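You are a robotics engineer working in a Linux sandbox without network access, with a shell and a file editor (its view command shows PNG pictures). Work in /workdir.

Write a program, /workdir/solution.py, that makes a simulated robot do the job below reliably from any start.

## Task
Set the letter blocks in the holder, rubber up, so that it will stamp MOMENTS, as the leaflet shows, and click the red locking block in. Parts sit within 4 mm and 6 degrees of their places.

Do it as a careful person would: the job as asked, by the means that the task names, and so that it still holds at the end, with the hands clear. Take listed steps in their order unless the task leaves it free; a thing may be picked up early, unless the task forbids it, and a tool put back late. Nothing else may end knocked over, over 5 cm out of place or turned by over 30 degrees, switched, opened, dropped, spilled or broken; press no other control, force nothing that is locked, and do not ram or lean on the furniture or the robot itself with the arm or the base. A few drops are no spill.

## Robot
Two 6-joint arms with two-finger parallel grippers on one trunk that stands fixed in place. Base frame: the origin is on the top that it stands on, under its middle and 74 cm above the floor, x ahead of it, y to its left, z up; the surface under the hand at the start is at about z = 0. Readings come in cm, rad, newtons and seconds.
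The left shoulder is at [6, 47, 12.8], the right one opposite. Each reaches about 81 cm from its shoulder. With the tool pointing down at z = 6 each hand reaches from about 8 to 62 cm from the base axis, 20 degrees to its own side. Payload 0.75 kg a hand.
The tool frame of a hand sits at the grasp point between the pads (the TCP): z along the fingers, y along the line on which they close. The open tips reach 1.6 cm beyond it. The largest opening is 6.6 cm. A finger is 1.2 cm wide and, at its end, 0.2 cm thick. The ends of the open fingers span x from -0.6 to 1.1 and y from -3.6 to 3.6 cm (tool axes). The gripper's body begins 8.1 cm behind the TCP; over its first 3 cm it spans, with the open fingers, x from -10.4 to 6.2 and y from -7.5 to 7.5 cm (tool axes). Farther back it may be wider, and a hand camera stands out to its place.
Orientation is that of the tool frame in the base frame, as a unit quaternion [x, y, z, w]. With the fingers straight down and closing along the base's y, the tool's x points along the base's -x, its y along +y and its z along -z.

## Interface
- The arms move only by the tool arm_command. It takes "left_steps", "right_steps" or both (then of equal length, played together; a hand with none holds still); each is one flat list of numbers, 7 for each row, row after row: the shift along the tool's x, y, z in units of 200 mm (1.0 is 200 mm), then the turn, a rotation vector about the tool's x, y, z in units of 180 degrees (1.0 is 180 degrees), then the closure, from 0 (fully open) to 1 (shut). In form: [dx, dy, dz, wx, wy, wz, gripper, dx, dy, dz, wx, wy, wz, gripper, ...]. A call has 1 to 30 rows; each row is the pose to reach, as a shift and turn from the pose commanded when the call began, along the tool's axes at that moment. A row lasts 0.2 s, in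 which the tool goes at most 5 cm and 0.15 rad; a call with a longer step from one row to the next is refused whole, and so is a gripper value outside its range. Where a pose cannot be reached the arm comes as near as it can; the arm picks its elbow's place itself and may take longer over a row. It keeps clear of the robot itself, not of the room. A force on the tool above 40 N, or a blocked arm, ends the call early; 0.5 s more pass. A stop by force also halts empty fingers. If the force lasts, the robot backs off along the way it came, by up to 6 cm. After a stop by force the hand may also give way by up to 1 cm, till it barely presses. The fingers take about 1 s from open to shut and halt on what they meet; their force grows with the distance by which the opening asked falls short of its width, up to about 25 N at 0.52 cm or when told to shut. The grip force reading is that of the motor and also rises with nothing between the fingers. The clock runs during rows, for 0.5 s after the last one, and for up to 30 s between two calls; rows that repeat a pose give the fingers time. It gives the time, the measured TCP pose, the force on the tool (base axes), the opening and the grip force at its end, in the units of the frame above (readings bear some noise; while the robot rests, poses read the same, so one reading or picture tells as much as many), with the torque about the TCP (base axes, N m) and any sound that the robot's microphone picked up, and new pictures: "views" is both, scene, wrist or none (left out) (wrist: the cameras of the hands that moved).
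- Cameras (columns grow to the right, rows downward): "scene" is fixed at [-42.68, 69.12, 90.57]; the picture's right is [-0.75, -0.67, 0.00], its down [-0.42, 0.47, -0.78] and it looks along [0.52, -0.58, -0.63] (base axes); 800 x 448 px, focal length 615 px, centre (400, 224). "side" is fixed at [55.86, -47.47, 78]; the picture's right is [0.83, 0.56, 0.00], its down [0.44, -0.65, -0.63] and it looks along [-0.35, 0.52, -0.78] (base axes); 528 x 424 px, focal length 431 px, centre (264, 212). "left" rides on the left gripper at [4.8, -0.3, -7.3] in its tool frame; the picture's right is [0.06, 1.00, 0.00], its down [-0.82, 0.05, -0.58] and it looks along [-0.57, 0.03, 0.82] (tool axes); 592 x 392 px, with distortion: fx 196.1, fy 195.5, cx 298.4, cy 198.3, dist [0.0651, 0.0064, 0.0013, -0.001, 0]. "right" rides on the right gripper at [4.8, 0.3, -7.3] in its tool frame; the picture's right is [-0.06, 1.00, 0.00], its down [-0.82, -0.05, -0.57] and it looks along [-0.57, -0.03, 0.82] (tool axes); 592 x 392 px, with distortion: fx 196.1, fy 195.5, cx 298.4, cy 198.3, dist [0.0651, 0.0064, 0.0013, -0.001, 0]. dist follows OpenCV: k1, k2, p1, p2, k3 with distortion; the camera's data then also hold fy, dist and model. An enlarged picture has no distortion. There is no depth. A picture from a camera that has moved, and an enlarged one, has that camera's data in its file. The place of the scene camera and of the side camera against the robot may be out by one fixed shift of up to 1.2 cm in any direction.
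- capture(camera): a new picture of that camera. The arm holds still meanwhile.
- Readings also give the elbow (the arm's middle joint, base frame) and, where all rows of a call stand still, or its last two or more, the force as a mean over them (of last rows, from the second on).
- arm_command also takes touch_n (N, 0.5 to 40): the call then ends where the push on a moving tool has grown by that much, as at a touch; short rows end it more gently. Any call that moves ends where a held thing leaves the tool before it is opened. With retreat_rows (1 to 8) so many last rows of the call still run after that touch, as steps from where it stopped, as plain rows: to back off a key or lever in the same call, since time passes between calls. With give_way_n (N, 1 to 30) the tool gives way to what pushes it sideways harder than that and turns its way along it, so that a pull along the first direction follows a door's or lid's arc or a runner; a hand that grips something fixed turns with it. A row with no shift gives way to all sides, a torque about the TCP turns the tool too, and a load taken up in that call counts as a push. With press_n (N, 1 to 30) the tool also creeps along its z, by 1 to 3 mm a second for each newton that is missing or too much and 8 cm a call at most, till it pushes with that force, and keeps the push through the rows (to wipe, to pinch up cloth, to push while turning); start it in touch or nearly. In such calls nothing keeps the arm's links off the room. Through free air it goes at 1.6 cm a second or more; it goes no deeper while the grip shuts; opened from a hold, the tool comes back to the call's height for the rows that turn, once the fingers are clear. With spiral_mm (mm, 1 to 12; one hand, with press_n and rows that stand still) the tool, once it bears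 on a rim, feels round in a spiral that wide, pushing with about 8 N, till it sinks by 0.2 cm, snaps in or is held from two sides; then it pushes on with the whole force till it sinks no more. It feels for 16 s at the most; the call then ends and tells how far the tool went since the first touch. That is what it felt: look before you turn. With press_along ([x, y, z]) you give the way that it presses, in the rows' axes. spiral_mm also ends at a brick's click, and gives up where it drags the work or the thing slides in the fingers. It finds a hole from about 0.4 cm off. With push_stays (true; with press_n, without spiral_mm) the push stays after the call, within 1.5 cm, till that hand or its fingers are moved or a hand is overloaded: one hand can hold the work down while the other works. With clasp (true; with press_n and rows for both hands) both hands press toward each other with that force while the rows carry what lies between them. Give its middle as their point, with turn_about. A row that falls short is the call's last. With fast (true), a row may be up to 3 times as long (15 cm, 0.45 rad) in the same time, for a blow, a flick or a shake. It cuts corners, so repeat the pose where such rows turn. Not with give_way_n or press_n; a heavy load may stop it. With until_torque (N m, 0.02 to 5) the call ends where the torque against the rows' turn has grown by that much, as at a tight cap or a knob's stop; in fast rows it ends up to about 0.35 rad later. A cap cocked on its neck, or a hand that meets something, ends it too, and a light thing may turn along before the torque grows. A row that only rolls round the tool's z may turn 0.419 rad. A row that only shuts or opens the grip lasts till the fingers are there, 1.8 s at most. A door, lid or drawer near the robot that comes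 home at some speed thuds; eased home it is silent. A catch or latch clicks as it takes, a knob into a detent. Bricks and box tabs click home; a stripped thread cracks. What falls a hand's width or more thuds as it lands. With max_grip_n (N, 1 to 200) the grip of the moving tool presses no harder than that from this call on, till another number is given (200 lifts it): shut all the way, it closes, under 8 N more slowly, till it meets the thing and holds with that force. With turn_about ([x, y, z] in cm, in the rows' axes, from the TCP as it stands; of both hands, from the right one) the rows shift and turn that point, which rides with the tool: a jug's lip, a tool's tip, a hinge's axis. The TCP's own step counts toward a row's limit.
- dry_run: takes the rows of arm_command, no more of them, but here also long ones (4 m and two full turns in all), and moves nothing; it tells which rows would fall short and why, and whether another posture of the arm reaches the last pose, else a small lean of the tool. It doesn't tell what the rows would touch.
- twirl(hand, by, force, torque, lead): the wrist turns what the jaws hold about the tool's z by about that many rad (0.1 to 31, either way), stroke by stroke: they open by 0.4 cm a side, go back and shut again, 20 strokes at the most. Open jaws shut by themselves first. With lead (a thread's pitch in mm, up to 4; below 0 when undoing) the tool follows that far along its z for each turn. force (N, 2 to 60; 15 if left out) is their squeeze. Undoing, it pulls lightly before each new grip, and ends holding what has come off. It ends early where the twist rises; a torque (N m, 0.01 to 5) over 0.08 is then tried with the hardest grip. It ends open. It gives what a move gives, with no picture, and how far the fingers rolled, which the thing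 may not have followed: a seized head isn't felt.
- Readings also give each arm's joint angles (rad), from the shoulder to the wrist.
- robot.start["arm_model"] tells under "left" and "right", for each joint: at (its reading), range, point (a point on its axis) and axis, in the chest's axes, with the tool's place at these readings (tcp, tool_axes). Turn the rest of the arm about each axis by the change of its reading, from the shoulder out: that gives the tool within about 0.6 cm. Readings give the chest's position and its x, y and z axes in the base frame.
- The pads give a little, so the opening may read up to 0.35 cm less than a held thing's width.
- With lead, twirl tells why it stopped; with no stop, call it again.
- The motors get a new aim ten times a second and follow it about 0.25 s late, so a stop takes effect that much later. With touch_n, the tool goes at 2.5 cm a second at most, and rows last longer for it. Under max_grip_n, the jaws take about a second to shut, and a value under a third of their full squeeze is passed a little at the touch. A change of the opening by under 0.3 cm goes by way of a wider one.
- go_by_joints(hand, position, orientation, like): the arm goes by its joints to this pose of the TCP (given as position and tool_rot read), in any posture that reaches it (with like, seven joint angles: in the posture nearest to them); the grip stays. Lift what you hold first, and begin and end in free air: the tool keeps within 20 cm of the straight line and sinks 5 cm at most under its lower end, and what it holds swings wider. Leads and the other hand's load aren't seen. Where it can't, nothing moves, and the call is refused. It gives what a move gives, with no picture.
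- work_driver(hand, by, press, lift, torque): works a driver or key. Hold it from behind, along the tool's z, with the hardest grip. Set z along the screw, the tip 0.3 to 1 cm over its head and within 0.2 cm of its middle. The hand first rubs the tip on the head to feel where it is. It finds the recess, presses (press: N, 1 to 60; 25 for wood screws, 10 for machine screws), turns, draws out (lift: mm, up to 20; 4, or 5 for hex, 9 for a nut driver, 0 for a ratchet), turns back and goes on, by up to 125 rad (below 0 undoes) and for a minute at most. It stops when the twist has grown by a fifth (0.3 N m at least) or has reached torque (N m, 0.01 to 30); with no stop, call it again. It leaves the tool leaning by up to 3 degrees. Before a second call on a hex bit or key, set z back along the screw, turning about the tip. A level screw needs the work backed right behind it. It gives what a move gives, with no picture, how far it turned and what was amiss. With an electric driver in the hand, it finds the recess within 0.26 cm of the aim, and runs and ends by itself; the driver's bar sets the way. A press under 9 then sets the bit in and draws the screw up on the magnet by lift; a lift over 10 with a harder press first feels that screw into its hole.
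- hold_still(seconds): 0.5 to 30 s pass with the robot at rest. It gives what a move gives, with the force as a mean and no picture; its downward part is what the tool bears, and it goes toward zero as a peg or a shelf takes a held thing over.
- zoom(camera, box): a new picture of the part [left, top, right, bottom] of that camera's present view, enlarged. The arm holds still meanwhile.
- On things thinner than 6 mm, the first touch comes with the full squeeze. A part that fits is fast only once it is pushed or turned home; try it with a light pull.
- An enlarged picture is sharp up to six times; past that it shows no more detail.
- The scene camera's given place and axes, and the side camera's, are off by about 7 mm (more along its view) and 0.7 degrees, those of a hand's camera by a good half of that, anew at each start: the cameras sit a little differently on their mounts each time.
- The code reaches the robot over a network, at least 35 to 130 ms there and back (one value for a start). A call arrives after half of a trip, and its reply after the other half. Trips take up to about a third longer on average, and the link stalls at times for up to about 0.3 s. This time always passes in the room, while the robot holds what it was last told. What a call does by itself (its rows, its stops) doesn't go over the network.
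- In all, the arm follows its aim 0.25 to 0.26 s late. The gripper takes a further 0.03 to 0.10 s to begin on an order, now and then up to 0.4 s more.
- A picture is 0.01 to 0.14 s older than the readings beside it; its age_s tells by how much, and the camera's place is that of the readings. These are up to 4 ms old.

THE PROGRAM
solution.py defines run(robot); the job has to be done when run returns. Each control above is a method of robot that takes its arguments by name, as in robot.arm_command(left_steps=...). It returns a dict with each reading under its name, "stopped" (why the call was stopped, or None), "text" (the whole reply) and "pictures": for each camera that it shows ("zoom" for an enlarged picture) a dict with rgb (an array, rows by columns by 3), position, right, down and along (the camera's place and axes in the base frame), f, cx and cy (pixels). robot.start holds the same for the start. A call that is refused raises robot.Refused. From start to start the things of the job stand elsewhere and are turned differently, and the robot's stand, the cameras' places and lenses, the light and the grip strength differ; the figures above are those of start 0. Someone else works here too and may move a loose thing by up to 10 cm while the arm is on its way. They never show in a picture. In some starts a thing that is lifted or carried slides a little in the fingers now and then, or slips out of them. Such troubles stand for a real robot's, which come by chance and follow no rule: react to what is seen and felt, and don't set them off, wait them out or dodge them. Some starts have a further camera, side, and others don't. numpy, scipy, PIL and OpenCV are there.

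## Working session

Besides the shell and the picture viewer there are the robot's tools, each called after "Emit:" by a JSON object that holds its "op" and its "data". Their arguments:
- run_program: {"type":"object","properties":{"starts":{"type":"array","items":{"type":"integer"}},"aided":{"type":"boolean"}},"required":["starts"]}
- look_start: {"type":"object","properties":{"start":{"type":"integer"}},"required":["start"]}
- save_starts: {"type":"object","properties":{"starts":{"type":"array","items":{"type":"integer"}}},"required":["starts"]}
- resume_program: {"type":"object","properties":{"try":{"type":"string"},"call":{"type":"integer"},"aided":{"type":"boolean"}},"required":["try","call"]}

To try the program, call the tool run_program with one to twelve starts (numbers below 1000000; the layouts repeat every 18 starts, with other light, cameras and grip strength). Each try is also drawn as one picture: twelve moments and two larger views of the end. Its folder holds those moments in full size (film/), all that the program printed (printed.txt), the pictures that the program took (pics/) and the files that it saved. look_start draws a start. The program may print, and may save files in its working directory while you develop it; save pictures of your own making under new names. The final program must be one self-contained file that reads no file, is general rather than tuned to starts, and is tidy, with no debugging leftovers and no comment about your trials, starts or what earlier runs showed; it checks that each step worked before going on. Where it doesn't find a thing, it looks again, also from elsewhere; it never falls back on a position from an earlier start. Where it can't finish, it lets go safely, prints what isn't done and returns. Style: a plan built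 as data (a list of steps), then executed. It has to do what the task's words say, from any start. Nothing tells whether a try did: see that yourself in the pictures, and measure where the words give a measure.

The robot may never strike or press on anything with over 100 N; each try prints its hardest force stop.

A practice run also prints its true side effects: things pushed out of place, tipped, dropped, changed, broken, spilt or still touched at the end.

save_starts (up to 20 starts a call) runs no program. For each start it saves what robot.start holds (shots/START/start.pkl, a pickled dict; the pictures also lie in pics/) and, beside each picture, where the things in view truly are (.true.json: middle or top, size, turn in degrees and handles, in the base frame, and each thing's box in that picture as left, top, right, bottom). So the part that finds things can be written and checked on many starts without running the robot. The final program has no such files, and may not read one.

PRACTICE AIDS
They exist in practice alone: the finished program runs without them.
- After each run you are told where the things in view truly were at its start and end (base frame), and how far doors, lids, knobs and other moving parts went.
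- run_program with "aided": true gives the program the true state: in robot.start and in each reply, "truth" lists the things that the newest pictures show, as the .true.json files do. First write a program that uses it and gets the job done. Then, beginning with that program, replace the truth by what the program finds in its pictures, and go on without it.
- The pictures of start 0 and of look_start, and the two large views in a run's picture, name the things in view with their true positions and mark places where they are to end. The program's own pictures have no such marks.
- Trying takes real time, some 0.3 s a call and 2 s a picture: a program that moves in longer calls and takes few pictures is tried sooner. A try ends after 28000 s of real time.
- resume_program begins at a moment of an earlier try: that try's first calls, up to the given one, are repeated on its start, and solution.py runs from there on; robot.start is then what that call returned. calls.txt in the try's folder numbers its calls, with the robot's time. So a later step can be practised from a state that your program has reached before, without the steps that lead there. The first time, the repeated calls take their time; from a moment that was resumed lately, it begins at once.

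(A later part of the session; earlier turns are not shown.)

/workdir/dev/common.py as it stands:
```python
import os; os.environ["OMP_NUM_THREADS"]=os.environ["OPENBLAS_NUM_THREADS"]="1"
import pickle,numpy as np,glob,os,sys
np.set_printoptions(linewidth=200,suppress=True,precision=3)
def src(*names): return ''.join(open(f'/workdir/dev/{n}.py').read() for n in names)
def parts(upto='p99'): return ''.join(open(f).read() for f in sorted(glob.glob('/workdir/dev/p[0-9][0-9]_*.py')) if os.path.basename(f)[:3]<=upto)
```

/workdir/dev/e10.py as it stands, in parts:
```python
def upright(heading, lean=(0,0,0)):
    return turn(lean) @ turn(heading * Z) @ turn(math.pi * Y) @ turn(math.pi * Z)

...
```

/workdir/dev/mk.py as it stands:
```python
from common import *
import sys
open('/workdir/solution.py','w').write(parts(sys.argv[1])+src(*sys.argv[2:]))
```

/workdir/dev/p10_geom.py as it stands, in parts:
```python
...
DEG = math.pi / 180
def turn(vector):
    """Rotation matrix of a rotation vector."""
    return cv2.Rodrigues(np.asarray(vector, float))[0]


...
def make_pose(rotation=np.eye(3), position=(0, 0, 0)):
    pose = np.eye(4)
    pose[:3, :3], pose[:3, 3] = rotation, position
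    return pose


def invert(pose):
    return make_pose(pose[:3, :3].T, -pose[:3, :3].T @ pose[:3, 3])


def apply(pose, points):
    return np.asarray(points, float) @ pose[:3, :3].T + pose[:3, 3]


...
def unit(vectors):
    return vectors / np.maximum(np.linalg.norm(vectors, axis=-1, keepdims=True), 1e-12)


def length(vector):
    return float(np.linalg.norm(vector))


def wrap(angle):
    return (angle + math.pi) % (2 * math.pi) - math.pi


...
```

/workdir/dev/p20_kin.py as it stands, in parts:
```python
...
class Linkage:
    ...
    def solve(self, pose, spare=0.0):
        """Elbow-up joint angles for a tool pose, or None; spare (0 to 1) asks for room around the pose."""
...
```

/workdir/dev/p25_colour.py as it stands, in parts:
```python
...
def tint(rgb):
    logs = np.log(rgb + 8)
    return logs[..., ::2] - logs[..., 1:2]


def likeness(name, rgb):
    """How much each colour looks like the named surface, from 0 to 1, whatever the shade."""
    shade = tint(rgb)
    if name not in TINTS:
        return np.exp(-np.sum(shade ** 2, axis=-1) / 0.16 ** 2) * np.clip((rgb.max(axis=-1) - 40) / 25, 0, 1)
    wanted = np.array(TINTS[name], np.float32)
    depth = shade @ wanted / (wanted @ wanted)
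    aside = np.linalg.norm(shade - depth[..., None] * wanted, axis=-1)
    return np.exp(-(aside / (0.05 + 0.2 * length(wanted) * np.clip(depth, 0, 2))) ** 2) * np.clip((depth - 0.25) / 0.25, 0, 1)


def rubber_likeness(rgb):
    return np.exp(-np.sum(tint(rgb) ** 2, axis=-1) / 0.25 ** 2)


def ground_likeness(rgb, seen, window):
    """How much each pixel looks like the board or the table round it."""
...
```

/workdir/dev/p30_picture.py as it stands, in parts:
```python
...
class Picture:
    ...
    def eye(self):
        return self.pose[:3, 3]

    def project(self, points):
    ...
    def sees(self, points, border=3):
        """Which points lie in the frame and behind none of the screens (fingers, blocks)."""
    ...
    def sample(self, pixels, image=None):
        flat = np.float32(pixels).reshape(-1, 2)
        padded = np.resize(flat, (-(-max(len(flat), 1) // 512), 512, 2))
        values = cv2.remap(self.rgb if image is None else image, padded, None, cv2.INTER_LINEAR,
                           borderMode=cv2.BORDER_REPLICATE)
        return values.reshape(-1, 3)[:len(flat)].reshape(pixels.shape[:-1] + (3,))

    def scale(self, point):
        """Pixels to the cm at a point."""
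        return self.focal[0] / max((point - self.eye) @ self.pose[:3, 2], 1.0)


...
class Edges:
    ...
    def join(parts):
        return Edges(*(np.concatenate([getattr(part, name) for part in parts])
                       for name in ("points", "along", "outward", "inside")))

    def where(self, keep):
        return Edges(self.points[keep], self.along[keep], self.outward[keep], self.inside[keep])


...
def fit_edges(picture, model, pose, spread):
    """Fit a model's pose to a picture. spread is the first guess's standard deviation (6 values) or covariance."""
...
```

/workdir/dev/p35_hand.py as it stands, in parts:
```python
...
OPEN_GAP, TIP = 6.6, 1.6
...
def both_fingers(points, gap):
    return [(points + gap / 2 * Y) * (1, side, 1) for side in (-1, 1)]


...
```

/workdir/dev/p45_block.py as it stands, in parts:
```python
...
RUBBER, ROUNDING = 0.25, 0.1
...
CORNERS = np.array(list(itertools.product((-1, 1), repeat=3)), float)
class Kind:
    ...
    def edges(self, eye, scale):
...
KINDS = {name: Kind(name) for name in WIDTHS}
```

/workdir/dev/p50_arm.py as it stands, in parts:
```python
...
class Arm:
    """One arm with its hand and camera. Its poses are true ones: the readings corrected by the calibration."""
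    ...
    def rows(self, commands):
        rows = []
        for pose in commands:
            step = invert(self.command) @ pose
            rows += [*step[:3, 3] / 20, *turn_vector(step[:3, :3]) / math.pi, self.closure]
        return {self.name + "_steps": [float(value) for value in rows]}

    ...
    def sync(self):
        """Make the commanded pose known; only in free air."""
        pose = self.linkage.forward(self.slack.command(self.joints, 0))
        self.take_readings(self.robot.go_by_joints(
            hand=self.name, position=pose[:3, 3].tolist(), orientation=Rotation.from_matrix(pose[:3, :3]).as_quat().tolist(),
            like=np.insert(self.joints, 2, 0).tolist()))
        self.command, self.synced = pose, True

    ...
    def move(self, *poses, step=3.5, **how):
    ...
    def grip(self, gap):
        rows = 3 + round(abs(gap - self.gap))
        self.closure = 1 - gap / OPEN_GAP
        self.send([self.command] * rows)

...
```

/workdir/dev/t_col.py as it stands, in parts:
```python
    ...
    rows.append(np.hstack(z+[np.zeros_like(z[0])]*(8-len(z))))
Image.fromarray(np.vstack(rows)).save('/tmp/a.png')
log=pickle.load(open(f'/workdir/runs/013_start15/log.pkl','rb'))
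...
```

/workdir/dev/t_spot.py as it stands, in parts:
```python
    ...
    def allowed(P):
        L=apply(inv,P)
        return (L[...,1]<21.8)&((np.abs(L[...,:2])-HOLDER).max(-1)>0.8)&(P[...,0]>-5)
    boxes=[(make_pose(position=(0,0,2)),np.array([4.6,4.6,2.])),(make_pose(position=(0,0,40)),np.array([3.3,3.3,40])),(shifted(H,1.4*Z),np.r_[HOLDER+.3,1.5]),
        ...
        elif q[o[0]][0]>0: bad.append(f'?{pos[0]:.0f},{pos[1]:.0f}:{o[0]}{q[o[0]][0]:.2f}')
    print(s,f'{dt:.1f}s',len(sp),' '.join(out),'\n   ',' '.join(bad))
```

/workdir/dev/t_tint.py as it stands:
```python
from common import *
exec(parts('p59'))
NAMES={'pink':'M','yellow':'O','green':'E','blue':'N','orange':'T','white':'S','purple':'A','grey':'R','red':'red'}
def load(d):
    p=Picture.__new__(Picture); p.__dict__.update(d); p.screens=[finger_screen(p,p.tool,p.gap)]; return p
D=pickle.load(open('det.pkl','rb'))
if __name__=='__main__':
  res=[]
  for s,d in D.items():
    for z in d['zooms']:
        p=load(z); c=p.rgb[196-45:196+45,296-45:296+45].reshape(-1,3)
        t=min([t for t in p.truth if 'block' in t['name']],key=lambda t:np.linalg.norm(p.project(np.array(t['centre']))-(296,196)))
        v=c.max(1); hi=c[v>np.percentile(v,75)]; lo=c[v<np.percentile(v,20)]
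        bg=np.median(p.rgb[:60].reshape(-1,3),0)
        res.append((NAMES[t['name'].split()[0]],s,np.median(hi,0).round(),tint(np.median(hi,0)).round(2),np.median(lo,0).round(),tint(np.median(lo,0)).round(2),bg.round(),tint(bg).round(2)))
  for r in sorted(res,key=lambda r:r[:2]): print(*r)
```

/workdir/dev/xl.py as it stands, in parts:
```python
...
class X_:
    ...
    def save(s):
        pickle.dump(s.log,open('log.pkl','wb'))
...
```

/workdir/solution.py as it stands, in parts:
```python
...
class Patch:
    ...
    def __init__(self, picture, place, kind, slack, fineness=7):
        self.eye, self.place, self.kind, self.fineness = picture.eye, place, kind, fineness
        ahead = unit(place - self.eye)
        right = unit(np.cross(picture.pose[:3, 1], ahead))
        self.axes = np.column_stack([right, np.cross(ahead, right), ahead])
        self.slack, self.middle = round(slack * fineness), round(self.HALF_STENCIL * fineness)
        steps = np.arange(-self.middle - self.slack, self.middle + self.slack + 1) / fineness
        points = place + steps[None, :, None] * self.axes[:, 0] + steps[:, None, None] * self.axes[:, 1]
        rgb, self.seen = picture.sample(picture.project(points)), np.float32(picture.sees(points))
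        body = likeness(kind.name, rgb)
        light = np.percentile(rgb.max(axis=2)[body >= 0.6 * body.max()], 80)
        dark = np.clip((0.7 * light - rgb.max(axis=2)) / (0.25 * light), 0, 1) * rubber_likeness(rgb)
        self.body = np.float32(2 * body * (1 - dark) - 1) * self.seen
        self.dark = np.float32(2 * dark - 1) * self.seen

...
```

```bash
cd /workdir/dev; cat > p47_sight.py <<'E'


# ---------------------------------------------------------------- finding blocks in a picture

# The ways a block can lie: marked face up, on one of four sides, or marked face down.
LIES = [np.eye(3), *(turn(sign * axis * 90 * DEG) for axis in (X, Y) for sign in (1, -1)), turn(math.pi * X)]


class Patch:
    """The part of a picture round a place, as seen straight on, for trying out poses of a block."""
    FINENESS, MIDDLE = 6, 17

    def __init__(self, picture, place, slack):
        self.eye, self.place, self.slack = picture.eye, place, round(slack * self.FINENESS)
        ahead = unit(place - self.eye)
        right = unit(np.cross(picture.pose[:3, 1], ahead))
        self.axes = np.column_stack([right, np.cross(ahead, right), ahead])
        steps = np.arange(-self.MIDDLE - self.slack - 9, self.MIDDLE + self.slack + 10) / self.FINENESS
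        points = place + steps[None, :, None] * self.axes[:, 0] + steps[:, None, None] * self.axes[:, 1]
        blurred = cv2.GaussianBlur(picture.rgb, (0, 0), max(0.3 * picture.scale(place) / self.FINENESS, 0.1))
        rgb, seen = picture.sample(picture.project(points), blurred), picture.sees(points)
        ground = ground_likeness(rgb, seen, 8 * self.FINENESS)
        self.rgb, self.seen, self.ground = (image[9:-9, 9:-9] for image in (rgb, seen, ground))
        self.darkness, self.bodies = np.float32(4 - np.log(self.rgb.max(axis=2) + 20)), {}

    def body(self, kind):
        """For each pixel, from -1 to 1, whether it shows the body of such a block."""
        if kind not in self.bodies:
            self.bodies[kind] = np.float32(np.where(self.seen, likeness(kind.name, self.rgb) * (2 - self.ground) - 1, -0.1))
        return self.bodies[kind]

    def suggests(self, kind):
        return (self.body(kind)[self.slack + 6:-self.slack - 6, self.slack + 6:-self.slack - 6] > -0.05).mean() > 0.1

    def stencil(self, shapes, hull):
        image, outlines = np.zeros((3 * (2 * self.MIDDLE + 1),) * 2, np.uint8), []
        for shape in shapes:
            local = (shape - self.eye) @ self.axes
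            pixels = local[:, :2] / local[:, 2:] * length(self.place - self.eye) * self.FINENESS
            outlines.append(np.int32(np.round((3 * (pixels + self.MIDDLE) + 1) * 8)))
        cv2.fillPoly(image, [cv2.convexHull(outlines[0])] if hull else outlines, 255, cv2.LINE_8, 3)
        return cv2.resize(image, None, fx=1 / 3, fy=1 / 3, interpolation=cv2.INTER_AREA).astype(np.float32) / 255

    def match(self, kind, rotation):
        """The best place for a block turned so: how much it explains (about 1 for a clear view), and its pose."""
        def total(image, stencil):
            return cv2.matchTemplate(image, stencil, cv2.TM_CCORR)

        pose = make_pose(rotation, self.place)
        corners = apply(pose, CORNERS * (kind.half - 0.06))
        body = self.stencil([corners], True)
        if kind.outlines and unit(self.eye - self.place) @ rotation[:, 2] > 0.25:
            face = self.stencil([corners[1::2]], True)
            letter = self.stencil([apply(pose, outline + 0.6 * RUBBER * Z) for outline in kind.outlines], False)
            pattern = face * (letter - np.sum(face * letter) / face.sum())
            spread = total(self.darkness ** 2 + 0.01, face) - total(self.darkness, face) ** 2 / face.sum()
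            alike = total(self.darkness, pattern) / np.sqrt(np.maximum(spread, 1e-3) * np.sum(pattern * letter) + 1e-6)
            merit = total(self.body(kind), body * (1 - letter)) + 2 * face.sum() * (alike - 0.4)
        else:
            merit = total(self.body(kind), body)
        _, best, _, corner = cv2.minMaxLoc(merit)
        ray = self.place - self.eye + self.axes[:, :2] @ (np.array(corner) - self.slack) / self.FINENESS
        return best / (3 * self.FINENESS) ** 2, make_pose(rotation, self.eye + ray * (self.place - self.eye)[2] / ray[2])

    def best(self, kind, lie, step):
        return max((self.match(kind, turn(yaw * DEG * Z) @ lie) for yaw in range(0, 360, step)), key=lambda one: one[0])

    def improve(self, kind, match):
        """Tip and turn a match while that makes it better."""
        for angle in (12, 12, 6, 4):
            for axis in (X, -X, Y, -Y, Z, -Z):
                match = max(match, self.match(kind, turn(angle * DEG * axis) @ match[1][:3, :3]), key=lambda one: one[0])
        return match


def spot_blocks(pictures, allowed):
    """Places in wide pictures that may be blocks, each with its match for every kind of block that it may be."""
    points = np.stack(np.meshgrid(np.arange(-10, 62, 1 / 3), np.arange(-56, 56, 1 / 3), [2.2], indexing="ij"), axis=-1)[:, :, 0]
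    total, weights = 0, []
    for picture in pictures:
        rgb, seen, ray = picture.sample(picture.project(points)), picture.sees(points), picture.eye - points
        clear = cv2.blur(np.float32(seen), (9, 9)) ** 2 * seen * np.clip(unit(ray)[..., 2] - 0.5, 0, 1)
        weights.append(clear / np.sum(ray ** 2, axis=-1))
        total = total + weights[-1] * (1 - ground_likeness(rgb, seen, 30))
    novel = np.float32(total / (sum(weights) + 1e-6))
    strength = (cv2.GaussianBlur(novel, (0, 0), 2.4) - cv2.GaussianBlur(novel, (0, 0), 7.5) / 2) * allowed(points)
    spots = []
    for cell in zip(*np.nonzero((strength >= cv2.dilate(strength, np.ones((9, 9)))) & (strength > 0.12))):
        views = np.array([weight[cell] for weight in weights])
        views[np.argsort(-views)[2:]] = 0
        patches = {Patch(picture, points[cell], 1.5): view / views.sum() for picture, view in zip(pictures, views) if view}
        spots.append({})
        for kind in KINDS.values():
            if any(patch.suggests(kind) for patch in patches):
                matches = [(share, *patch.best(kind, LIES[0], 18)) for patch, share in patches.items()]
                spots[-1][kind.name] = sum(share * merit for share, merit, _ in matches), max(matches, key=lambda one: one[:2])[2]
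    return [spot for spot in spots if spot]
E
sed -i 's/&(P\[...,0\]>-5)/\&(P[...,0]>-5)\&(np.hypot(P[...,0],P[...,1])>6)\&(np.hypot(P[...,0]-6,np.abs(P[...,1])-47)>12)/' t_spot.py
timeout 500 python t_spot.py
```

```text
1 8.9s 36 M@0.3:M0.68/R-0.48 O@0.3:O0.55/S-0.42 N@0.1:N0.99/S-0.29 S@0.4:S0.52/R0.24 R@0.1:R0.46/S0.02 T@0.1:T1.09/R0.05 M@0.2:M1.21/A-0.66 E@0.1:E0.83/N-0.35 A@0.0:A1.45 red@0.6:red0.73/S-0.31 
    ?1,-6:S0.08 ?-0,4:R0.05 ?4,-9:R0.03 ?6,2:R0.04 ?15,-38:R0.01 ?17,-35:R0.05
4 8.6s 39 S@0.6:S0.75/R0.21 M@1.0:M1.09/S-0.27 R@1.4:R0.77/S0.09 red@1.1:red0.68/S-0.23 A@0.9:A1.49/N-0.49 M@0.9:M1.47 T@1.1:T1.19 N@1.1:N1.10 E@1.4:E1.10/N-0.10 O@0.9:O1.57/S-0.57 
    ?-5,-5:S0.13 ?-4,24:R0.08 ?-4,35:R0.07 ?2,-6:S0.13 ?1,6:S0.04 ?6,0:R0.24 ?49,-6:R0.07 ?48,-26:R0.13 ?49,-9:R0.07
13 8.1s 32 T@0.6:T0.41/S-0.12 M@0.1:M1.32/R-0.13 M@0.1:M1.15 R@0.0:R0.77/S0.17 S@0.3:S0.55/R0.30 O@0.1:O1.51 A@0.3:A1.59 red@0.2:red0.55/S-0.61 N@0.2:N1.13/S-0.54 E@0.0:E1.12/R-0.47 
    ?3,-6:S0.12 ?2,6:R0.07 ?7,-0:R0.28 ?7,-0:R0.30 ?10,38:S0.07 ?46,-1:S0.01
15 8.2s 35 E@0.3:E1.10/S0.01 red@0.2:red0.70/S-0.11 S@0.6:S0.66/R0.14 T@0.8:T1.00 N@0.3:N1.07 R@0.6:R0.62/S0.07 A@0.5:A1.42 M@0.5:M1.10 O@0.7:O0.95/R-0.26 M@0.5:M1.36/R-0.19 
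    ?1,6:R0.01 ?5,-4:S0.19 ?5,6:R0.07 ?36,-10:R0.08
```

```bash
cd /workdir/dev; cat > p48_ident.py <<'E'


def rib_strength(picture, kind, pose):
    """How clearly the face that a pose turns to +z shows the ribs of the locking block: under 1.5 for a plain one."""
    ys = np.arange(-1.25, 1.25, 0.025)
    points = apply(pose, np.stack(np.meshgrid(np.linspace(-0.55, 0.55, 23), ys, [kind.half[2]], indexing="ij"), axis=-1)[:, :, 0])
    shade = np.log(picture.sample(picture.project(points))[..., 0] + 8).mean(axis=0)
    shade -= np.polyval(np.polyfit(ys, shade, 3), ys)
    waves = np.abs(np.fft.rfft(shade)) / len(ys)
    return waves[[5, 10, 15]], np.median(waves[2:20])


def recognise(picture, kind, place, slack, plain=()):
    """The pose of a block near a place in a close picture. plain holds the normals of faces known to be unmarked."""
    patch = Patch(picture, place, slack)
    rough = sorted((patch.improve(kind, patch.best(kind, lie, 12)) for lie in LIES), key=lambda one: -one[0])
    fits = []
    for merit, pose in rough:
        if merit > rough[0][0] - 0.3:
            for twin in (np.eye(3), turn(math.pi * Z))[:2 if kind.name == "S" else 1]:
                fit = fit_edges(picture, kind.edges, pose @ make_pose(twin), [0.25, 0.25, 0.5, 0.1, 0.1, 0.07])
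                fit = fit_edges(picture, kind.edges, fit.pose, [0.1, 0.1, 0.25, 0.04, 0.04, 0.03])
                fit.merit = patch.match(kind, fit.pose[:3, :3])[0]
                fits.append(fit)
    return sorted(fits, key=lambda fit: -fit.merit - 2 * fit.support)
E
cat > t_id.py <<'E'
from t_tint import *
import time
ims=[]
def draw(p,kind,pose,size=(296,196)):
    im=np.clip(p.rgb*1.2,0,255).astype(np.uint8).copy()
    e=kind.edges(apply(invert(pose),p.eye),10)
    for u in p.project(apply(pose,e.points)): cv2.circle(im,(int(round(u[0]*8)),int(round(u[1]*8))),10,(0,255,0),-1,cv2.LINE_AA,3)
    return im
if __name__=='__main__':
  for s,d in D.items():
    for z in d['zooms']:
        p=load(z)
        t=min([t for t in p.truth if 'block' in t['name']],key=lambda t:np.linalg.norm(p.project(np.array(t['centre']))-(296,196)))
        k=KINDS[NAMES[t['name'].split()[0]]]
        if np.linalg.norm(p.project(np.array(t['centre']))-(296,196))>100: continue
        t0=time.time(); F=recognise(p,k,np.r_[t['centre'][:2],1.7],1.5); dt=time.time()-t0; f=F[0]; R=f.pose[:3,:3]
        print(s,k.name,f'{dt:.1f}s',(f.pose[:3,3]-t['centre']).round(2),'yaw %.1f tilt %.0f/%d'%(np.degrees(wrap(math.atan2(R[1,0],R[0,0])-t['yaw']*DEG)),np.degrees(math.acos(R[2,2])),t['tilt']),' '.join(f'{g.merit:.2f}/{g.support:.2f}' for g in F),
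          [rib_strength(p,k,f.pose@make_pose(L)) for L in (LIES[0],LIES[5])] if k.name=='red' else '')
        ims.append(draw(p,k,f.pose)[86:306,186:406])
  from PIL import Image
  ims+=[ims[0]*0]*(-len(ims)%7)
  Image.fromarray(np.vstack([np.hstack(ims[i:i+7]) for i in range(0,len(ims),7)])).save('/tmp/a.png')
E
timeout 500 python t_id.py
```

```text
1 M 1.1s [-0.54  0.22 -0.06] yaw -0.4 tilt 0/0 1.67/0.68 
1 N 0.5s [ 0.   -0.06 -0.18] yaw -179.8 tilt 0/0 1.22/0.67 
1 A 0.8s [-0.07 -0.05  0.17] yaw -0.2 tilt 1/0 1.79/0.71 
1 E 0.9s [-0.47 -0.04 -0.01] yaw 0.5 tilt 0/0 1.40/0.83 
1 T 0.8s [ 0.25 -0.01 -0.11] yaw 1.5 tilt 4/0 1.44/0.73 
1 R 0.9s [-0.29  0.33 -0.02] yaw 1.2 tilt 7/0 1.04/0.59 
4 M 0.8s [-0.46  0.07 -0.1 ] yaw 0.2 tilt 17/16 1.78/0.77 
4 N 0.9s [-0.81 -0.51  0.18] yaw 179.5 tilt 0/0 1.45/0.65 
4 T 0.9s [-0.96 -0.45  0.18] yaw 0.1 tilt 1/0 1.65/0.86 
4 red 1.1s [-0.75 -0.32  0.07] yaw -160.3 tilt 88/90 0.80/0.74 0.80/0.74 0.72/0.71 0.72/0.71 0.80/0.54 0.79/0.54 [(array([0., 0., 0.], dtype=float32), np.float32(0.00021087275)), (array([0.012, 0.012, 0.003], dtype=float32), np.float32(0.0038313111))]
4 M 0.7s [-1.07 -0.17  0.1 ] yaw -0.2 tilt 0/0 1.75/0.70 
4 S 0.9s [-0.58 -0.28  0.07] yaw -0.2 tilt 0/0 0.75/0.55 0.73/0.51 
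4 R 0.7s [-1.36 -0.03 -0.05] yaw -0.4 tilt 4/0 0.98/0.67 
4 A 0.8s [-0.66  0.23  0.03] yaw -0.7 tilt 10/0 1.63/0.66 
13 M 0.8s [ 0.11 -0.01  0.06] yaw 0.4 tilt 0/0 1.71/0.63 
13 M 0.6s [-0.24  0.03 -0.12] yaw 0.5 tilt 0/0 1.67/0.61 
13 N 0.5s [0.25 0.02 0.15] yaw -0.1 tilt 1/0 1.34/0.62 
13 A 0.5s [0.18 0.   0.25] yaw -0.2 tilt 1/0 1.92/0.69 
13 O 0.5s [-0.03  0.03  0.06] yaw 0.1 tilt 0/0 1.74/0.79 
13 T 1.0s [ 0.05  0.08 -0.01] yaw -167.3 tilt 89/90 1.14/0.62 0.81/0.69 0.81/0.69 0.92/0.57 1.06/0.45 
13 S 1.0s [-0.33  0.05 -0.07] yaw 0.6 tilt 1/0 0.94/0.56 0.88/0.49 
13 red 1.2s [ 0.98  0.33 -0.75] yaw 0.4 tilt 154/0 0.67/0.70 0.68/0.68 0.66/0.63 0.66/0.63 0.61/0.57 0.61/0.56 [(array([0.002, 0.001, 0.002], dtype=float32), np.float32(0.0020695878)), (array([0.007, 0.002, 0.002], dtype=float32), np.float32(0.0017829434))]
13 R 0.9s [-0.03  0.19 -0.08] yaw 0.4 tilt 5/0 1.04/0.65 
15 N 0.9s [ 0.02 -0.24 -0.05] yaw -179.9 tilt 0/0 1.41/0.60 
15 A 0.8s [-0.36 -0.33  0.22] yaw -0.7 tilt 1/0 1.84/0.68 
15 T 0.7s [-0.5  -0.31 -0.13] yaw -0.5 tilt 1/0 1.63/0.84 
15 S 0.9s [-0.86  0.02  0.12] yaw -0.1 tilt 2/0 0.86/0.71 0.88/0.62 
15 R 0.7s [-0.79 -0.02  0.02] yaw -0.3 tilt 2/0 1.12/0.67 
```

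View /tmp/a.png

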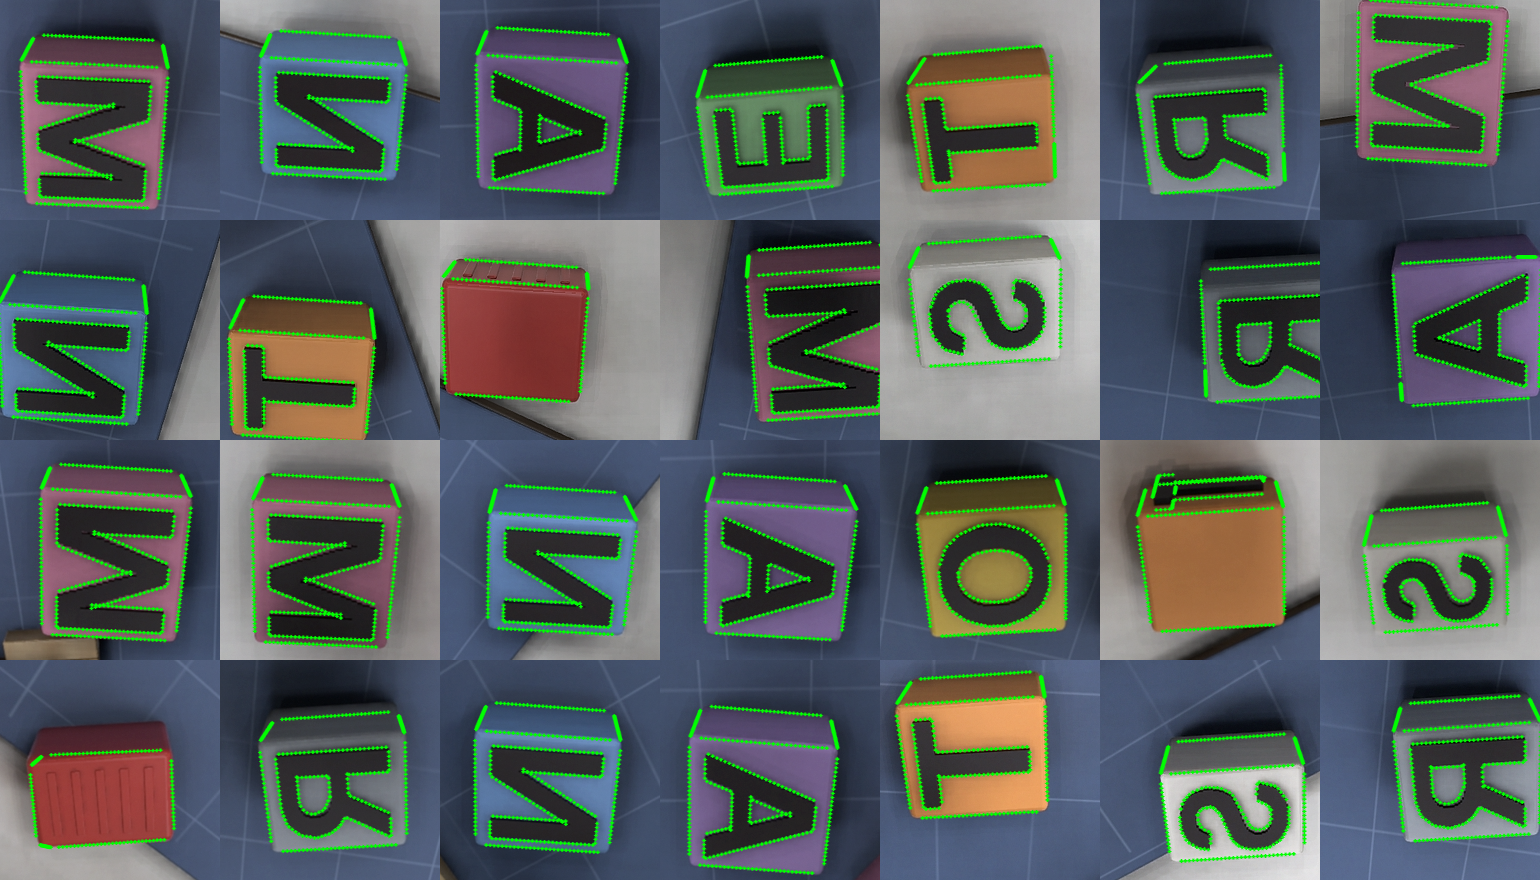

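```bash
cd /workdir/dev; python - <<'E'
s=open('p47_sight.py').read()
s=s.replace('''    FINENESS, MIDDLE = 6, 17

    def __init__(self, picture, place, slack):
        self.eye, self.place, self.slack = picture.eye, place, round(slack * self.FINENESS)
''','''
    def __init__(self, picture, place, slack, fineness=6):
        self.eye, self.place, self.fineness = picture.eye, place, fineness
        self.middle, self.slack, rim = round(2.8 * fineness), round(slack * fineness), round(1.5 * fineness)
''').replace("np.arange(-self.MIDDLE - self.slack - 9, self.MIDDLE + self.slack + 10)","np.arange(-self.middle - self.slack - rim, self.middle + self.slack + rim + 1)").replace("image[9:-9, 9:-9]","image[rim:-rim, rim:-rim]").replace("self.FINENESS","self.fineness").replace("self.MIDDLE","self.middle")
open('p47_sight.py','w').write(s)
s=open('p25_colour.py').read()
s=s.replace('''    return np.exp(-(aside / (0.05 + 0.2 * length(wanted) * np.clip(depth, 0, 2))) ** 2) * np.clip((depth - 0.25) / 0.25, 0, 1)''',
'''    leeway = 0.05 + length(wanted) * np.clip(depth, 0, 2) * np.interp(rgb.max(axis=-1), (55, 95), (0.5, 0.2))
    return np.exp(-(aside / leeway) ** 2) * np.clip((depth - 0.25) / 0.25, 0, 1)''')
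s=s.replace('''def rubber_likeness(rgb):
    return np.exp(-np.sum(tint(rgb) ** 2, axis=-1) / 0.25 ** 2)


''','')
open('p25_colour.py','w').write(s)
E
cat > p48_ident.py <<'E'


def rib_strength(picture, kind, pose):
    """How clearly the face that a pose turns to +z shows the ribs of the locking block: under 1.5 for a plain one."""
    ys = np.arange(-1.25, 1.25, 0.025)
    points = apply(pose, np.stack(np.meshgrid(np.linspace(-0.55, 0.55, 23), ys, [kind.half[2]], indexing="ij"), axis=-1)[:, :, 0])
    shade = np.log(picture.sample(picture.project(points))[..., 0] + 8).mean(axis=0)
    shade -= np.polyval(np.polyfit(ys, shade, 3), ys)
    waves = np.abs(np.fft.rfft(shade)) / len(ys)
    return (waves[[5, 10, 15]]*1000).round(1), (np.median(waves[2:20])*1000).round(1)


def tilt_of(pose):
    """The angle by which a block is off lying flat on a face."""
    return math.acos(min(np.abs(pose[2, :3]).max(), 1))


def recognise(picture, kind, place, slack):
    """Fits of a block that rests near a place in a close picture, the best first."""
    patch = Patch(picture, place, slack)
    flat = [patch.best(kind, lie, 10) for lie in LIES]
    rough = sorted(flat + [patch.improve(kind, match) for match in flat], key=lambda one: -one[0])
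    fits = []
    for merit, pose in rough:
        if merit < rough[0][0] - 0.4:
            break
        tipping = 0.1 if tilt_of(pose) > DEG else 0.015
        for twin in (np.eye(3), turn(math.pi * Z))[:2 if kind.name == "S" else 1]:
            fit = fit_edges(picture, kind.edges, pose @ make_pose(twin), [0.25, 0.25, 0.4, tipping, tipping, 0.07])
            fit = fit_edges(picture, kind.edges, fit.pose, [0.1, 0.1, 0.2, 0.4 * tipping, 0.4 * tipping, 0.03])
            fit.merit = Patch(picture, fit.pose[:3, 3], 0.1, 16).match(kind, fit.pose[:3, :3])[0]
            fits.append(fit)
    return sorted(fits, key=lambda fit: 0.1 * (tilt_of(fit.pose) > 4 * DEG) - fit.merit - fit.support)
E
timeout 500 python t_id.py | cut -c1-260
```

```text
1 M 1.7s [-0.53  0.22 -0.06] yaw -0.4 tilt 0/0 1.86/0.68 1.85/0.67 
1 N 1.4s [-0.   -0.06 -0.18] yaw -179.8 tilt 0/0 1.43/0.67 1.43/0.67 
1 A 1.2s [-0.07 -0.05  0.17] yaw -0.2 tilt 1/0 1.86/0.68 1.86/0.68 
1 E 1.3s [-0.47 -0.04 -0.01] yaw 0.5 tilt 0/0 1.41/0.83 1.40/0.83 
1 T 1.2s [ 0.29 -0.09 -0.14] yaw 0.6 tilt 0/0 1.70/0.82 1.68/0.73 
1 R 1.3s [-0.21  0.34 -0.02] yaw 0.5 tilt 5/0 1.08/0.66 0.99/0.60 
4 M 0.9s [-0.47  0.06 -0.1 ] yaw 0.3 tilt 17/16 1.79/0.77 
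4 N 1.1s [-0.81 -0.51  0.18] yaw 179.5 tilt 0/0 1.43/0.65 1.43/0.65 
4 T 1.2s [-0.96 -0.46  0.18] yaw 0.1 tilt 1/0 1.69/0.87 1.69/0.87 
4 red 3.9s [-0.75 -0.37 -0.04] yaw 157.8 tilt 89/90 0.90/0.76 0.90/0.76 0.90/0.76 0.90/0.76 0.80/0.75 0.81/0.57 0.81/0.56 0.90/0.54 0.68/0.71 0.68/0.71 0.69/0.66 0.69/0.66 [(array([9.7, 9. , 5.6], dtype=float32), np.float32(3.9)), (array([0.1, 0.4, 0.1], dtype
4 M 1.8s [-1.07 -0.17  0.1 ] yaw -0.2 tilt 0/0 1.79/0.70 1.78/0.70 
4 S 1.8s [-0.58 -0.28  0.07] yaw -0.3 tilt 0/0 0.85/0.56 0.84/0.55 0.76/0.44 0.76/0.51 
4 R 1.1s [-1.36 -0.11 -0.01] yaw -0.4 tilt 1/0 1.00/0.63 1.11/0.61 
4 A 1.3s [-0.76 -0.04  0.21] yaw -0.2 tilt 1/0 1.81/0.72 1.80/0.72 
13 M 1.3s [ 0.11 -0.01  0.06] yaw 0.4 tilt 0/0 1.90/0.63 1.90/0.63 
13 M 1.2s [-0.24  0.03 -0.12] yaw 0.5 tilt 0/0 1.83/0.62 1.82/0.61 
13 N 1.1s [0.26 0.03 0.15] yaw 0.1 tilt 1/0 1.43/0.63 1.43/0.62 
13 A 1.2s [0.18 0.   0.25] yaw -0.2 tilt 1/0 1.88/0.67 1.87/0.67 
13 O 1.3s [-0.03  0.03  0.06] yaw 0.1 tilt 0/0 1.74/0.79 1.74/0.79 
13 T 3.2s [ 0.04  0.08 -0.  ] yaw 174.1 tilt 88/90 1.22/0.62 1.15/0.47 1.20/0.42 0.99/0.72 1.00/0.56 0.99/0.57 0.90/0.61 0.79/0.68 0.78/0.56 0.78/0.55 0.88/0.15 
13 S 1.7s [-0.33  0.05 -0.06] yaw 0.7 tilt 1/0 0.87/0.56 0.87/0.56 0.80/0.49 0.80/0.49 
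13 red 2.4s [ 0.33 -0.01  0.04] yaw -0.1 tilt 1/0 0.73/0.72 0.73/0.72 0.74/0.71 0.74/0.71 0.65/0.65 0.65/0.65 0.73/0.64 0.73/0.57 0.62/0.53 0.62/0.53 0.71/0.49 0.71/0.49 [(array([ 7.4, 15.2,  8.8], dtype=float32), np.float32(1.5)), (array([2.5, 0.5, 0.8], dtyp
13 R 1.0s [ 0.02  0.1  -0.02] yaw 0.3 tilt 2/0 1.06/0.62 1.15/0.57 
15 N 1.2s [ 0.02 -0.24 -0.05] yaw -179.9 tilt 0/0 1.53/0.59 1.52/0.60 
15 A 1.1s [-0.36 -0.33  0.22] yaw -0.7 tilt 1/0 1.86/0.66 1.86/0.66 
15 T 1.3s [-0.5  -0.31 -0.13] yaw -0.6 tilt 0/0 1.67/0.85 1.67/0.85 
15 S 2.3s [-0.86  0.01  0.12] yaw -0.0 tilt 2/0 0.96/0.72 0.95/0.72 0.89/0.62 0.88/0.62 
15 R 1.5s [-0.79 -0.02  0.01] yaw -0.3 tilt 1/0 1.08/0.67 1.13/0.67 
```

```bash
cd /workdir/dev; cat > e11.py <<'E'

def run(robot):
    import re,pickle
    arms=[Arm(robot,n) for n in('left','right')]
    for arm in arms: arm.sync()
    park=lambda a: make_pose(upright(a.side*90*DEG),(27,a.side*44,22))
    for arm in arms: arm.move(park(arm))
    arm=arms[0]; arm.move(make_pose(upright(90*DEG),(22,18,12)))
    rng=np.random.default_rng(1); out=[]
    for n in range(170):
        if n==110: arm.grip(3.5)
        base=n%5==4
        az=rng.uniform(0,100)*DEG if not base else rng.uniform(-110,0)*DEG
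        d=turn(az*Z)@X; c=np.array([6,47,0.]) if base else np.zeros(3)
        hd=rng.uniform(-math.pi,math.pi); tilt=rng.choice([0,0,15,30,45,60])*DEG; ta=az+rng.uniform(-1,1)
        R=upright(hd,turn(ta*Z)@Y*tilt); z=rng.choice([3,3,8,14])
        poses=[make_pose(R,c+d*r+z*Z) for r in np.arange(17,2.4,-0.5)+(7 if base else 0)]
        ok=[arm.linkage.solve(p,0.2) is not None for p in poses]
        if not all(ok[:20]): continue
        poses=poses[:(ok+[False]).index(False)]
        try: r=robot.dry_run(**arm.rows(poses))
        except robot.Refused as e: print('ref',str(e)[:80]); continue
        out.append((poses,arm.gap,r['text']))
    pickle.dump(out,open('dry.pkl','wb'))
    for o in out[:3]: print(o[2][:500])
E
python mk.py p59 e10 e11
```

```text
(no output)
```

Emit:
{"op": "run_program", "data": {"starts": [4], "aided": true}}

```text
start 4: the program ran to its end; ended at 29 s after 161 calls; force stops 0; side effects: none; picture: runs/014_start4/film.png
truly, at the start (base frame, cm): pink letter block middle [46.2, -11.6, 2.0], turned 106.0 degrees; yellow letter block middle [48.1, 1.2, 2.0], turned 162.0 degrees; pink letter block middle [20.6, 21.1, 1.8], turned -12.0 degrees; green letter block middle [47.6, -22.0, 2.0], turned -52.0 degrees; blue letter block middle [45.8, 19.8, 2.0], turned -80.0 degrees; orange letter block middle [46.1, 14.6, 2.0], turned 64.0 degrees; white letter block middle [15.9, -0.5, 1.4], turned 23.0 degrees; red locking block middle [35.7, 28.2, 1.0], turned -67.0 degrees; letter stamp holder middle [30.5, -6.0, 1.8], turned -90.0 degrees; blue project board middle [35.0, -6.0, 0.7], turned -90.0 degrees; grey letter block middle [35.0, -26.0, 2.0], turned -78.0 degrees; purple letter block middle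 [41.0, -2.5, 2.0], turned -95.0 degrees; title stamp leaflet middle [63.4, -7.4, 13.3], turned -91.0 degrees
truly, at the end (base frame, cm): pink letter block middle [46.2, -11.6, 2.0], turned 106.0 degrees; yellow letter block middle [48.1, 1.2, 2.0], turned 162.0 degrees; pink letter block middle [20.6, 21.1, 1.8], turned -12.0 degrees; green letter block middle [47.6, -22.0, 2.0], turned -52.0 degrees; blue letter block middle [45.8, 19.8, 2.0], turned -80.0 degrees; orange letter block middle [46.1, 14.6, 2.0], turned 64.0 degrees; white letter block middle [15.9, -0.5, 1.4], turned 23.0 degrees; red locking block middle [35.7, 28.2, 1.0], turned -67.0 degrees; letter stamp holder middle [30.5, -6.0, 1.8], turned -90.0 degrees; grey letter block middle [35.0, -26.0, 2.0], turned -78.0 degrees; blue project board middle [35.0, -6.0, 0.7], turned -90.0 degrees; purple letter block middle [41.0, -2.5, 2.0], turned -95.0 degrees
left hand would fall short: row 15, 16, 17, 18, 19, 20, 21, 22, 23, 24, 25, 26, 27, 28, 29, 30 (row 15: the arm would meet the robot's body; short by 0.6 cm and 0.0 rad; no clear posture reaches the last pose from here)
left hand would fall short: row 29, 30 (row 29: the arm would meet the robot's body; short by 0.6 cm and 0.0 rad; no clear posture reaches the last pose from here; it does with the tool turned by [-0.471, 0.244, 0.0] rad about the base axes)
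every row is in reach
```

```bash
cd /workdir/dev; cat > p57_body.py <<'E'


# ---------------------------------------------------------------- what the hand may meet

def lattice(xs, ys, zs):
    return np.array(list(itertools.product(xs, ys, zs)), float)


def hand_points(gap):
    """Points on the fingers and on the body of a hand, in the tool's frame."""
    finger = np.vstack([lattice(np.linspace(-1, 1, 3) * (0.55 + 0.35 * back), (0, 0.2 + 0.4 * back), [TIP - back])
                        for back in (0, 0.6, 1.3, 2.2, 3.4, 5, 6.6)])
    body = [lattice((-3, 0, 3), np.linspace(-1, 1, 7) * max(5.5, gap / 2 + 4.2), (-8.1, -11)),
            lattice((4, 6.2), (-2, 0, 2), (-6.3, -8.5, -11)),
            lattice((-5, -7.7, -10.4), (-2.3, 0, 2.3), (-8.1, -10.5, -13)),
            lattice((-3, 0, 3), (-3, 0, 3), (-14, -17, -20))]
    return np.vstack(both_fingers(finger, gap)), np.vstack(body)
E
cat > t_dry.py <<'E'
from common import *
import re
exec(parts('p59'))
out=pickle.load(open('/workdir/runs/014_start4/dry.pkl','rb'))
print(len(out))
res=[]
for poses,gap,text in out:
    m=re.search(r'\(row (\d+): ([^;]*)',text)
    base=poses[0][1,3]>23
    i=int(m.group(1))-1 if m else len(poses)-1
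    P=poses[max(i-1,0)] if m else poses[-1]
    f,b=hand_points(gap); pts=apply(P,np.vstack([f,b])); c=np.array([6,47]) if base else 0
    r=np.linalg.norm(pts[:,:2]-c,axis=1); r=np.where(pts[:,2]<-0.0,99,r); j=r.argmin()
    lo=np.where(pts[:,2]<4.5,r,99).min()
    res.append((int(base),bool(m),round(r[j],1),round(pts[j,2],1),round(lo,1),np.vstack([f,b])[j].round(1).tolist(),round(gap,1),i,m.group(2)[-12:] if m else ''))
for r in sorted(res):
    if r[1] and r[7]>0: print(r[0],*r[2:5],*r[5],'g',r[6],'' if 'body' in r[8] else r[8],end=' | ')
print();print('free',[(r[0],float(r[2]),float(r[3])) for r in sorted(res) if not r[1] and r[2]<(9 if r[0] else 5)])
E
python t_dry.py
```

```text
155
0 0.1 16.1 99.0 -3.0 -7.5 -8.1 g 6.6  | 0 0.2 22.4 99.0 -7.7 -2.3 -13.0 g 6.6  | 0 0.2 24.5 99.0 0.0 -7.5 -8.1 g 6.6  | 0 0.3 15.5 99.0 6.2 -2.0 -6.3 g 6.6  | 0 0.3 15.8 99.0 -1.7 3.3 -1.8 g 6.6  | 0 0.3 15.8 99.0 1.7 -3.3 -1.8 g 6.6  | 0 0.5 15.8 99.0 1.7 -4.9 -1.8 g 6.6  | 0 0.5 23.9 99.0 6.2 2.0 -8.5 g 3.5  | 0 0.5 26.2 99.0 -7.7 2.3 -10.5 g 6.6  | 0 0.5 27.0 99.0 -5.0 0.0 -13.0 g 6.6  | 0 0.6 16.0 99.0 0.8 -3.7 1.0 g 6.6  | 0 0.6 19.0 99.0 6.2 -2.0 -11.0 g 6.6  | 0 0.7 17.2 4.3 -10.4 -2.3 -10.5 g 6.6  | 0 0.7 23.3 99.0 -10.4 2.3 -13.0 g 6.6  | 0 0.8 14.1 99.0 0.6 -3.3 1.6 g 6.6  | 0 0.8 27.1 99.0 -10.4 -2.3 -8.1 g 3.5  | 0 0.9 16.1 99.0 -3.0 -7.5 -8.1 g 6.6  | 0 0.9 28.6 99.0 -7.7 2.3 -13.0 g 3.5  | 0 1.0 9.3 5.9 6.2 2.0 -6.3 g 3.5  | 0 1.0 9.3 6.0 6.2 2.0 -6.3 g 6.6  | 0 1.0 13.7 99.0 -0.6 -2.0 1.6 g 3.5  | 0 1.0 14.9 99.0 4.0 -2.0 -6.3 g 6.6  | 0 1.1 9.3 5.9 6.2 2.0 -6.3 g 3.5  | 0 1.1 13.5 5.6 -7.7 -2.3 -10.5 g 6.6  | 0 1.1 16.1 99.0 -3.0 -7.5 -8.1 g 6.6  | 0 1.1 16.1 99.0 -3.0 6.0 -8.1 g 3.5  | 0 1.2 19.0 99.0 3.0 7.5 -11.0 g 6.6  | 0 1.3 9.3 5.5 6.2 2.0 -6.3 g 3.5  | 0 1.3 9.3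 6.3 6.2 2.0 -6.3 g 6.6  | 0 1.3 13.2 99.0 0.6 1.8 1.6 g 3.5  | 0 1.4 13.5 5.4 -7.7 -2.3 -10.5 g 3.5  | 0 1.4 22.1 99.0 -3.0 -6.0 -8.1 g 3.5  | 0 1.5 16.1 99.0 0.0 -7.5 -8.1 g 6.6  | 0 1.6 15.4 99.0 -0.8 -2.2 1.0 g 3.5  | 0 1.6 23.5 99.0 -3.0 -6.0 -8.1 g 3.5  | 0 1.7 16.1 99.0 3.0 -5.0 -8.1 g 6.6  | 0 1.7 22.1 99.0 0.0 6.0 -8.1 g 3.5  | 0 1.8 10.7 5.2 6.2 2.0 -6.3 g 6.6  | 0 1.8 15.9 5.6 -10.4 2.3 -10.5 g 6.6  | 0 1.8 16.1 99.0 -3.0 6.0 -8.1 g 3.5  | 0 1.9 16.1 99.0 3.0 6.0 -8.1 g 3.5  | 0 2.0 10.6 5.5 6.2 0.0 -6.3 g 3.5  | 0 2.0 11.9 99.0 0.6 1.8 1.6 g 3.5  | 0 2.0 18.5 99.0 -10.4 2.3 -10.5 g 6.6  | 0 2.0 19.0 99.0 -3.0 -5.0 -11.0 g 6.6  | 0 2.1 10.2 5.5 6.2 2.0 -6.3 g 6.6  | 0 2.2 16.1 99.0 -10.4 0.0 -8.1 g 6.6  | 0 2.3 9.3 7.7 6.2 0.0 -6.3 g 6.6  | 0 2.3 10.8 5.4 6.2 2.0 -6.3 g 6.6  | 0 2.3 11.1 5.9 3.0 6.0 -8.1 g 3.5  | 0 2.4 9.3 5.6 6.2 -2.0 -6.3 g 3.5  | 0 2.4 11.1 5.9 -3.0 -6.0 -8.1 g 3.5  | 0 2.4 11.1 5.9 3.0 -7.5 -8.1 g 6.6  | 0 2.4 14.0 5.7 3.0 7.5 -11.0 g 6.6  | 0 2.4 16.7 99.0 6.2 -2.0 -6.3 g 3.5  | 0 2.4 17.9 99.0 1.7 3.3 -1.8 g 6.6  | 0 2.5 11.1 5.6 0.0 -7.5 -8.1 g 6.6  | 0 2.5 11.1 5.7 3.0 7.5 -8.1 g 6.6  | 0 2.5 11.1 5.9 -3.0 -7.5 -8.1 g 6.6  | 0 2.5 20.2 99.0 -2.9 4.6 -5.0 g 3.5  | 0 2.6 11.1 6.1 -3.0 7.5 -8.1 g 6.6  | 0 2.7 11.1 6.1 3.0 -7.5 -8.1 g 6.6  | 0 2.7 11.5 4.7 6.2 -2.0 -6.3 g 6.6  | 0 2.7 12.9 99.0 2.3 5.5 -3.4 g 6.6  | 0 2.8 0.1 2.8 -0.6 3.3 1.6 g 6.6  | 0 2.8 19.0 99.0 -3.0 -6.0 -11.0 g 3.5  | 0 2.9 12.4 5.0 -7.7 -2.3 -8.1 g 6.6  | 0 2.9 16.1 99.0 -10.4 2.3 -8.1 g 6.6  | 0 3.0 11.1 6.1 0.0 7.5 -8.1 g 6.6  | 0 3.0 11.1 6.4 3.0 6.0 -8.1 g 3.5  | 0 3.1 9.3 6.0 6.2 2.0 -6.3 g 3.5  | 0 3.1 10.8 5.3 6.2 2.0 -6.3 g 3.5  | 0 3.2 6.2 99.0 -0.6 1.8 1.6 g 3.5  | 0 3.2 9.4 7.6 -0.6 -3.5 1.6 g 6.6  | 0 3.3 9.1 8.5 -0.6 3.5 1.6 g 6.6  | 0 3.3 17.0 99.0 6.2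 -2.0 -6.3 g 6.6  | 0 3.4 9.7 99.0 1.3 -2.8 -0.6 g 3.5  | 0 3.6 11.1 6.7 0.0 -6.0 -8.1 g 3.5  | 0 3.6 12.5 5.6 3.0 -7.5 -8.1 g 6.6  | 0 3.6 12.9 5.3 -3.0 -7.5 -8.1 g 6.6  | 0 3.6 14.0 6.5 3.0 -6.0 -11.0 g 3.5  | 0 3.7 11.1 6.6 0.0 -6.0 -8.1 g 3.5  | 0 3.8 11.1 5.7 -7.7 2.3 -8.1 g 6.6  | 0 3.8 12.7 5.3 3.0 -7.5 -8.1 g 6.6  | 0 3.8 13.5 6.5 -10.4 2.3 -8.1 g 6.6  | 0 3.9 12.9 5.4 3.0 7.5 -8.1 g 6.6  | 0 4.0 11.1 7.4 -3.0 -6.0 -8.1 g 3.5  | 0 4.2 12.6 5.5 0.0 7.5 -8.1 g 6.6  | 0 4.2 22.1 99.0 -3.0 7.5 -8.1 g 6.6  | 0 4.3 12.3 5.2 -3.0 -6.0 -8.1 g 3.5  | 0 4.4 11.4 5.3 6.2 -2.0 -6.3 g 3.5  | 0 4.9 2.7 4.9 -0.6 1.8 1.6 g 3.5  | 0 4.9 5.0 9.6 -0.6 -3.5 1.6 g 6.6  | 0 4.9 9.4 5.6 -2.9 4.6 -5.0 g 3.5  | 0 5.0 9.7 99.0 0.6 -3.3 1.6 g 6.6  | 0 5.3 2.3 5.3 0.6 -3.5 1.6 g 6.6  | 0 5.3 4.0 5.3 0.6 -3.5 1.6 g 6.6  | 0 5.4 3.7 5.4 -0.6 3.3 1.6 g 6.6  | 0 5.5 3.2 5.5 0.6 2.0 1.6 g 3.5  | 0 5.6 3.1 5.6 -0.6 3.5 1.6 g 6.6  | 0 5.6 3.7 5.6 0.6 -3.5 1.6 g 6.6  | 0 5.7 4.1 5.7 0.6 3.5 1.6 g 6.6  | 0 5.8 3.5 5.8 0.6 -3.3 1.6 g 6.6  | 0 5.9 2.7 5.9 0.6 -3.5 1.6 g 6.6  | 1 3.6 13.4 10.9 -10.4 -2.3 -8.1 g 6.6  | 1 3.9 18.6 99.0 -10.4 2.3 -8.1 g 6.6  | 1 5.8 13.2 11.6 -10.4 2.3 -8.1 g 3.5  | 1 8.0 10.4 11.3 6.2 -2.0 -6.3 g 6.6  | 1 8.5 16.1 99.0 3.0 7.5 -8.1 g 6.6  | 1 8.7 18.1 99.0 -10.4 -2.3 -8.1 g 6.6  | 1 9.4 11.1 12.9 3.0 6.0 -8.1 g 3.5  | 1 9.5 11.1 13.3 -10.4 2.3 -8.1 g 6.6  | 1 9.8 11.1 13.1 3.0 6.0 -8.1 g 3.5  | 1 9.9 3.3 9.9 -0.6 -3.5 1.6 g 6.6  | 1 9.9 11.1 13.4 -3.0 -7.5 -8.1 g 6.6  | 1 10.0 11.1 13.1 0.0 7.5 -8.1 g 6.6  | 1 10.3 11.1 13.9 -3.0 6.0 -8.1 g 3.5  | 1 10.5 3.3 10.5 -0.6 -2.0 1.6 g 3.5  | 1 10.6 2.8 10.6 0.6 -3.5 1.6 g 6.6  | 1 10.6 5.3 14.3 -0.6 -3.5 1.6 g 6.6  | 1 10.7 4.3 10.7 -0.6 -3.5 1.6 g 6.6  | 1 10.7 5.2 14.6 -0.6 -3.5 1.6 g 6.6  | 1 10.9 1.4 10.9 0.6 2.0 1.6 g 3.5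  | 1 10.9 8.9 99.0 0.6 2.0 1.6 g 3.5  | 1 11.0 2.6 11.0 0.6 -2.0 1.6 g 3.5  | 1 11.4 2.7 11.4 0.6 -2.0 1.6 g 3.5  | 1 11.7 3.4 11.7 0.6 -3.5 1.6 g 6.6  | 1 11.8 4.2 11.8 0.6 -3.5 1.6 g 6.6  | 1 11.8 8.4 25.7 0.6 3.3 1.6 g 6.6  | 1 12.0 3.3 12.0 0.6 2.0 1.6 g 3.5  | 
free [(0, 0.3, 20.4), (0, 0.5, 34.0), (0, 1.2, 12.2), (0, 1.6, 12.7), (0, 1.7, 12.5), (0, 1.7, 16.6), (0, 2.3, 23.0), (1, 2.8, 22.1), (1, 3.6, 23.2), (1, 4.2, 21.1), (1, 5.6, 14.1), (1, 5.6, 25.7), (1, 5.7, 14.6), (1, 7.2, 11.7), (1, 7.3, 15.1)]
```

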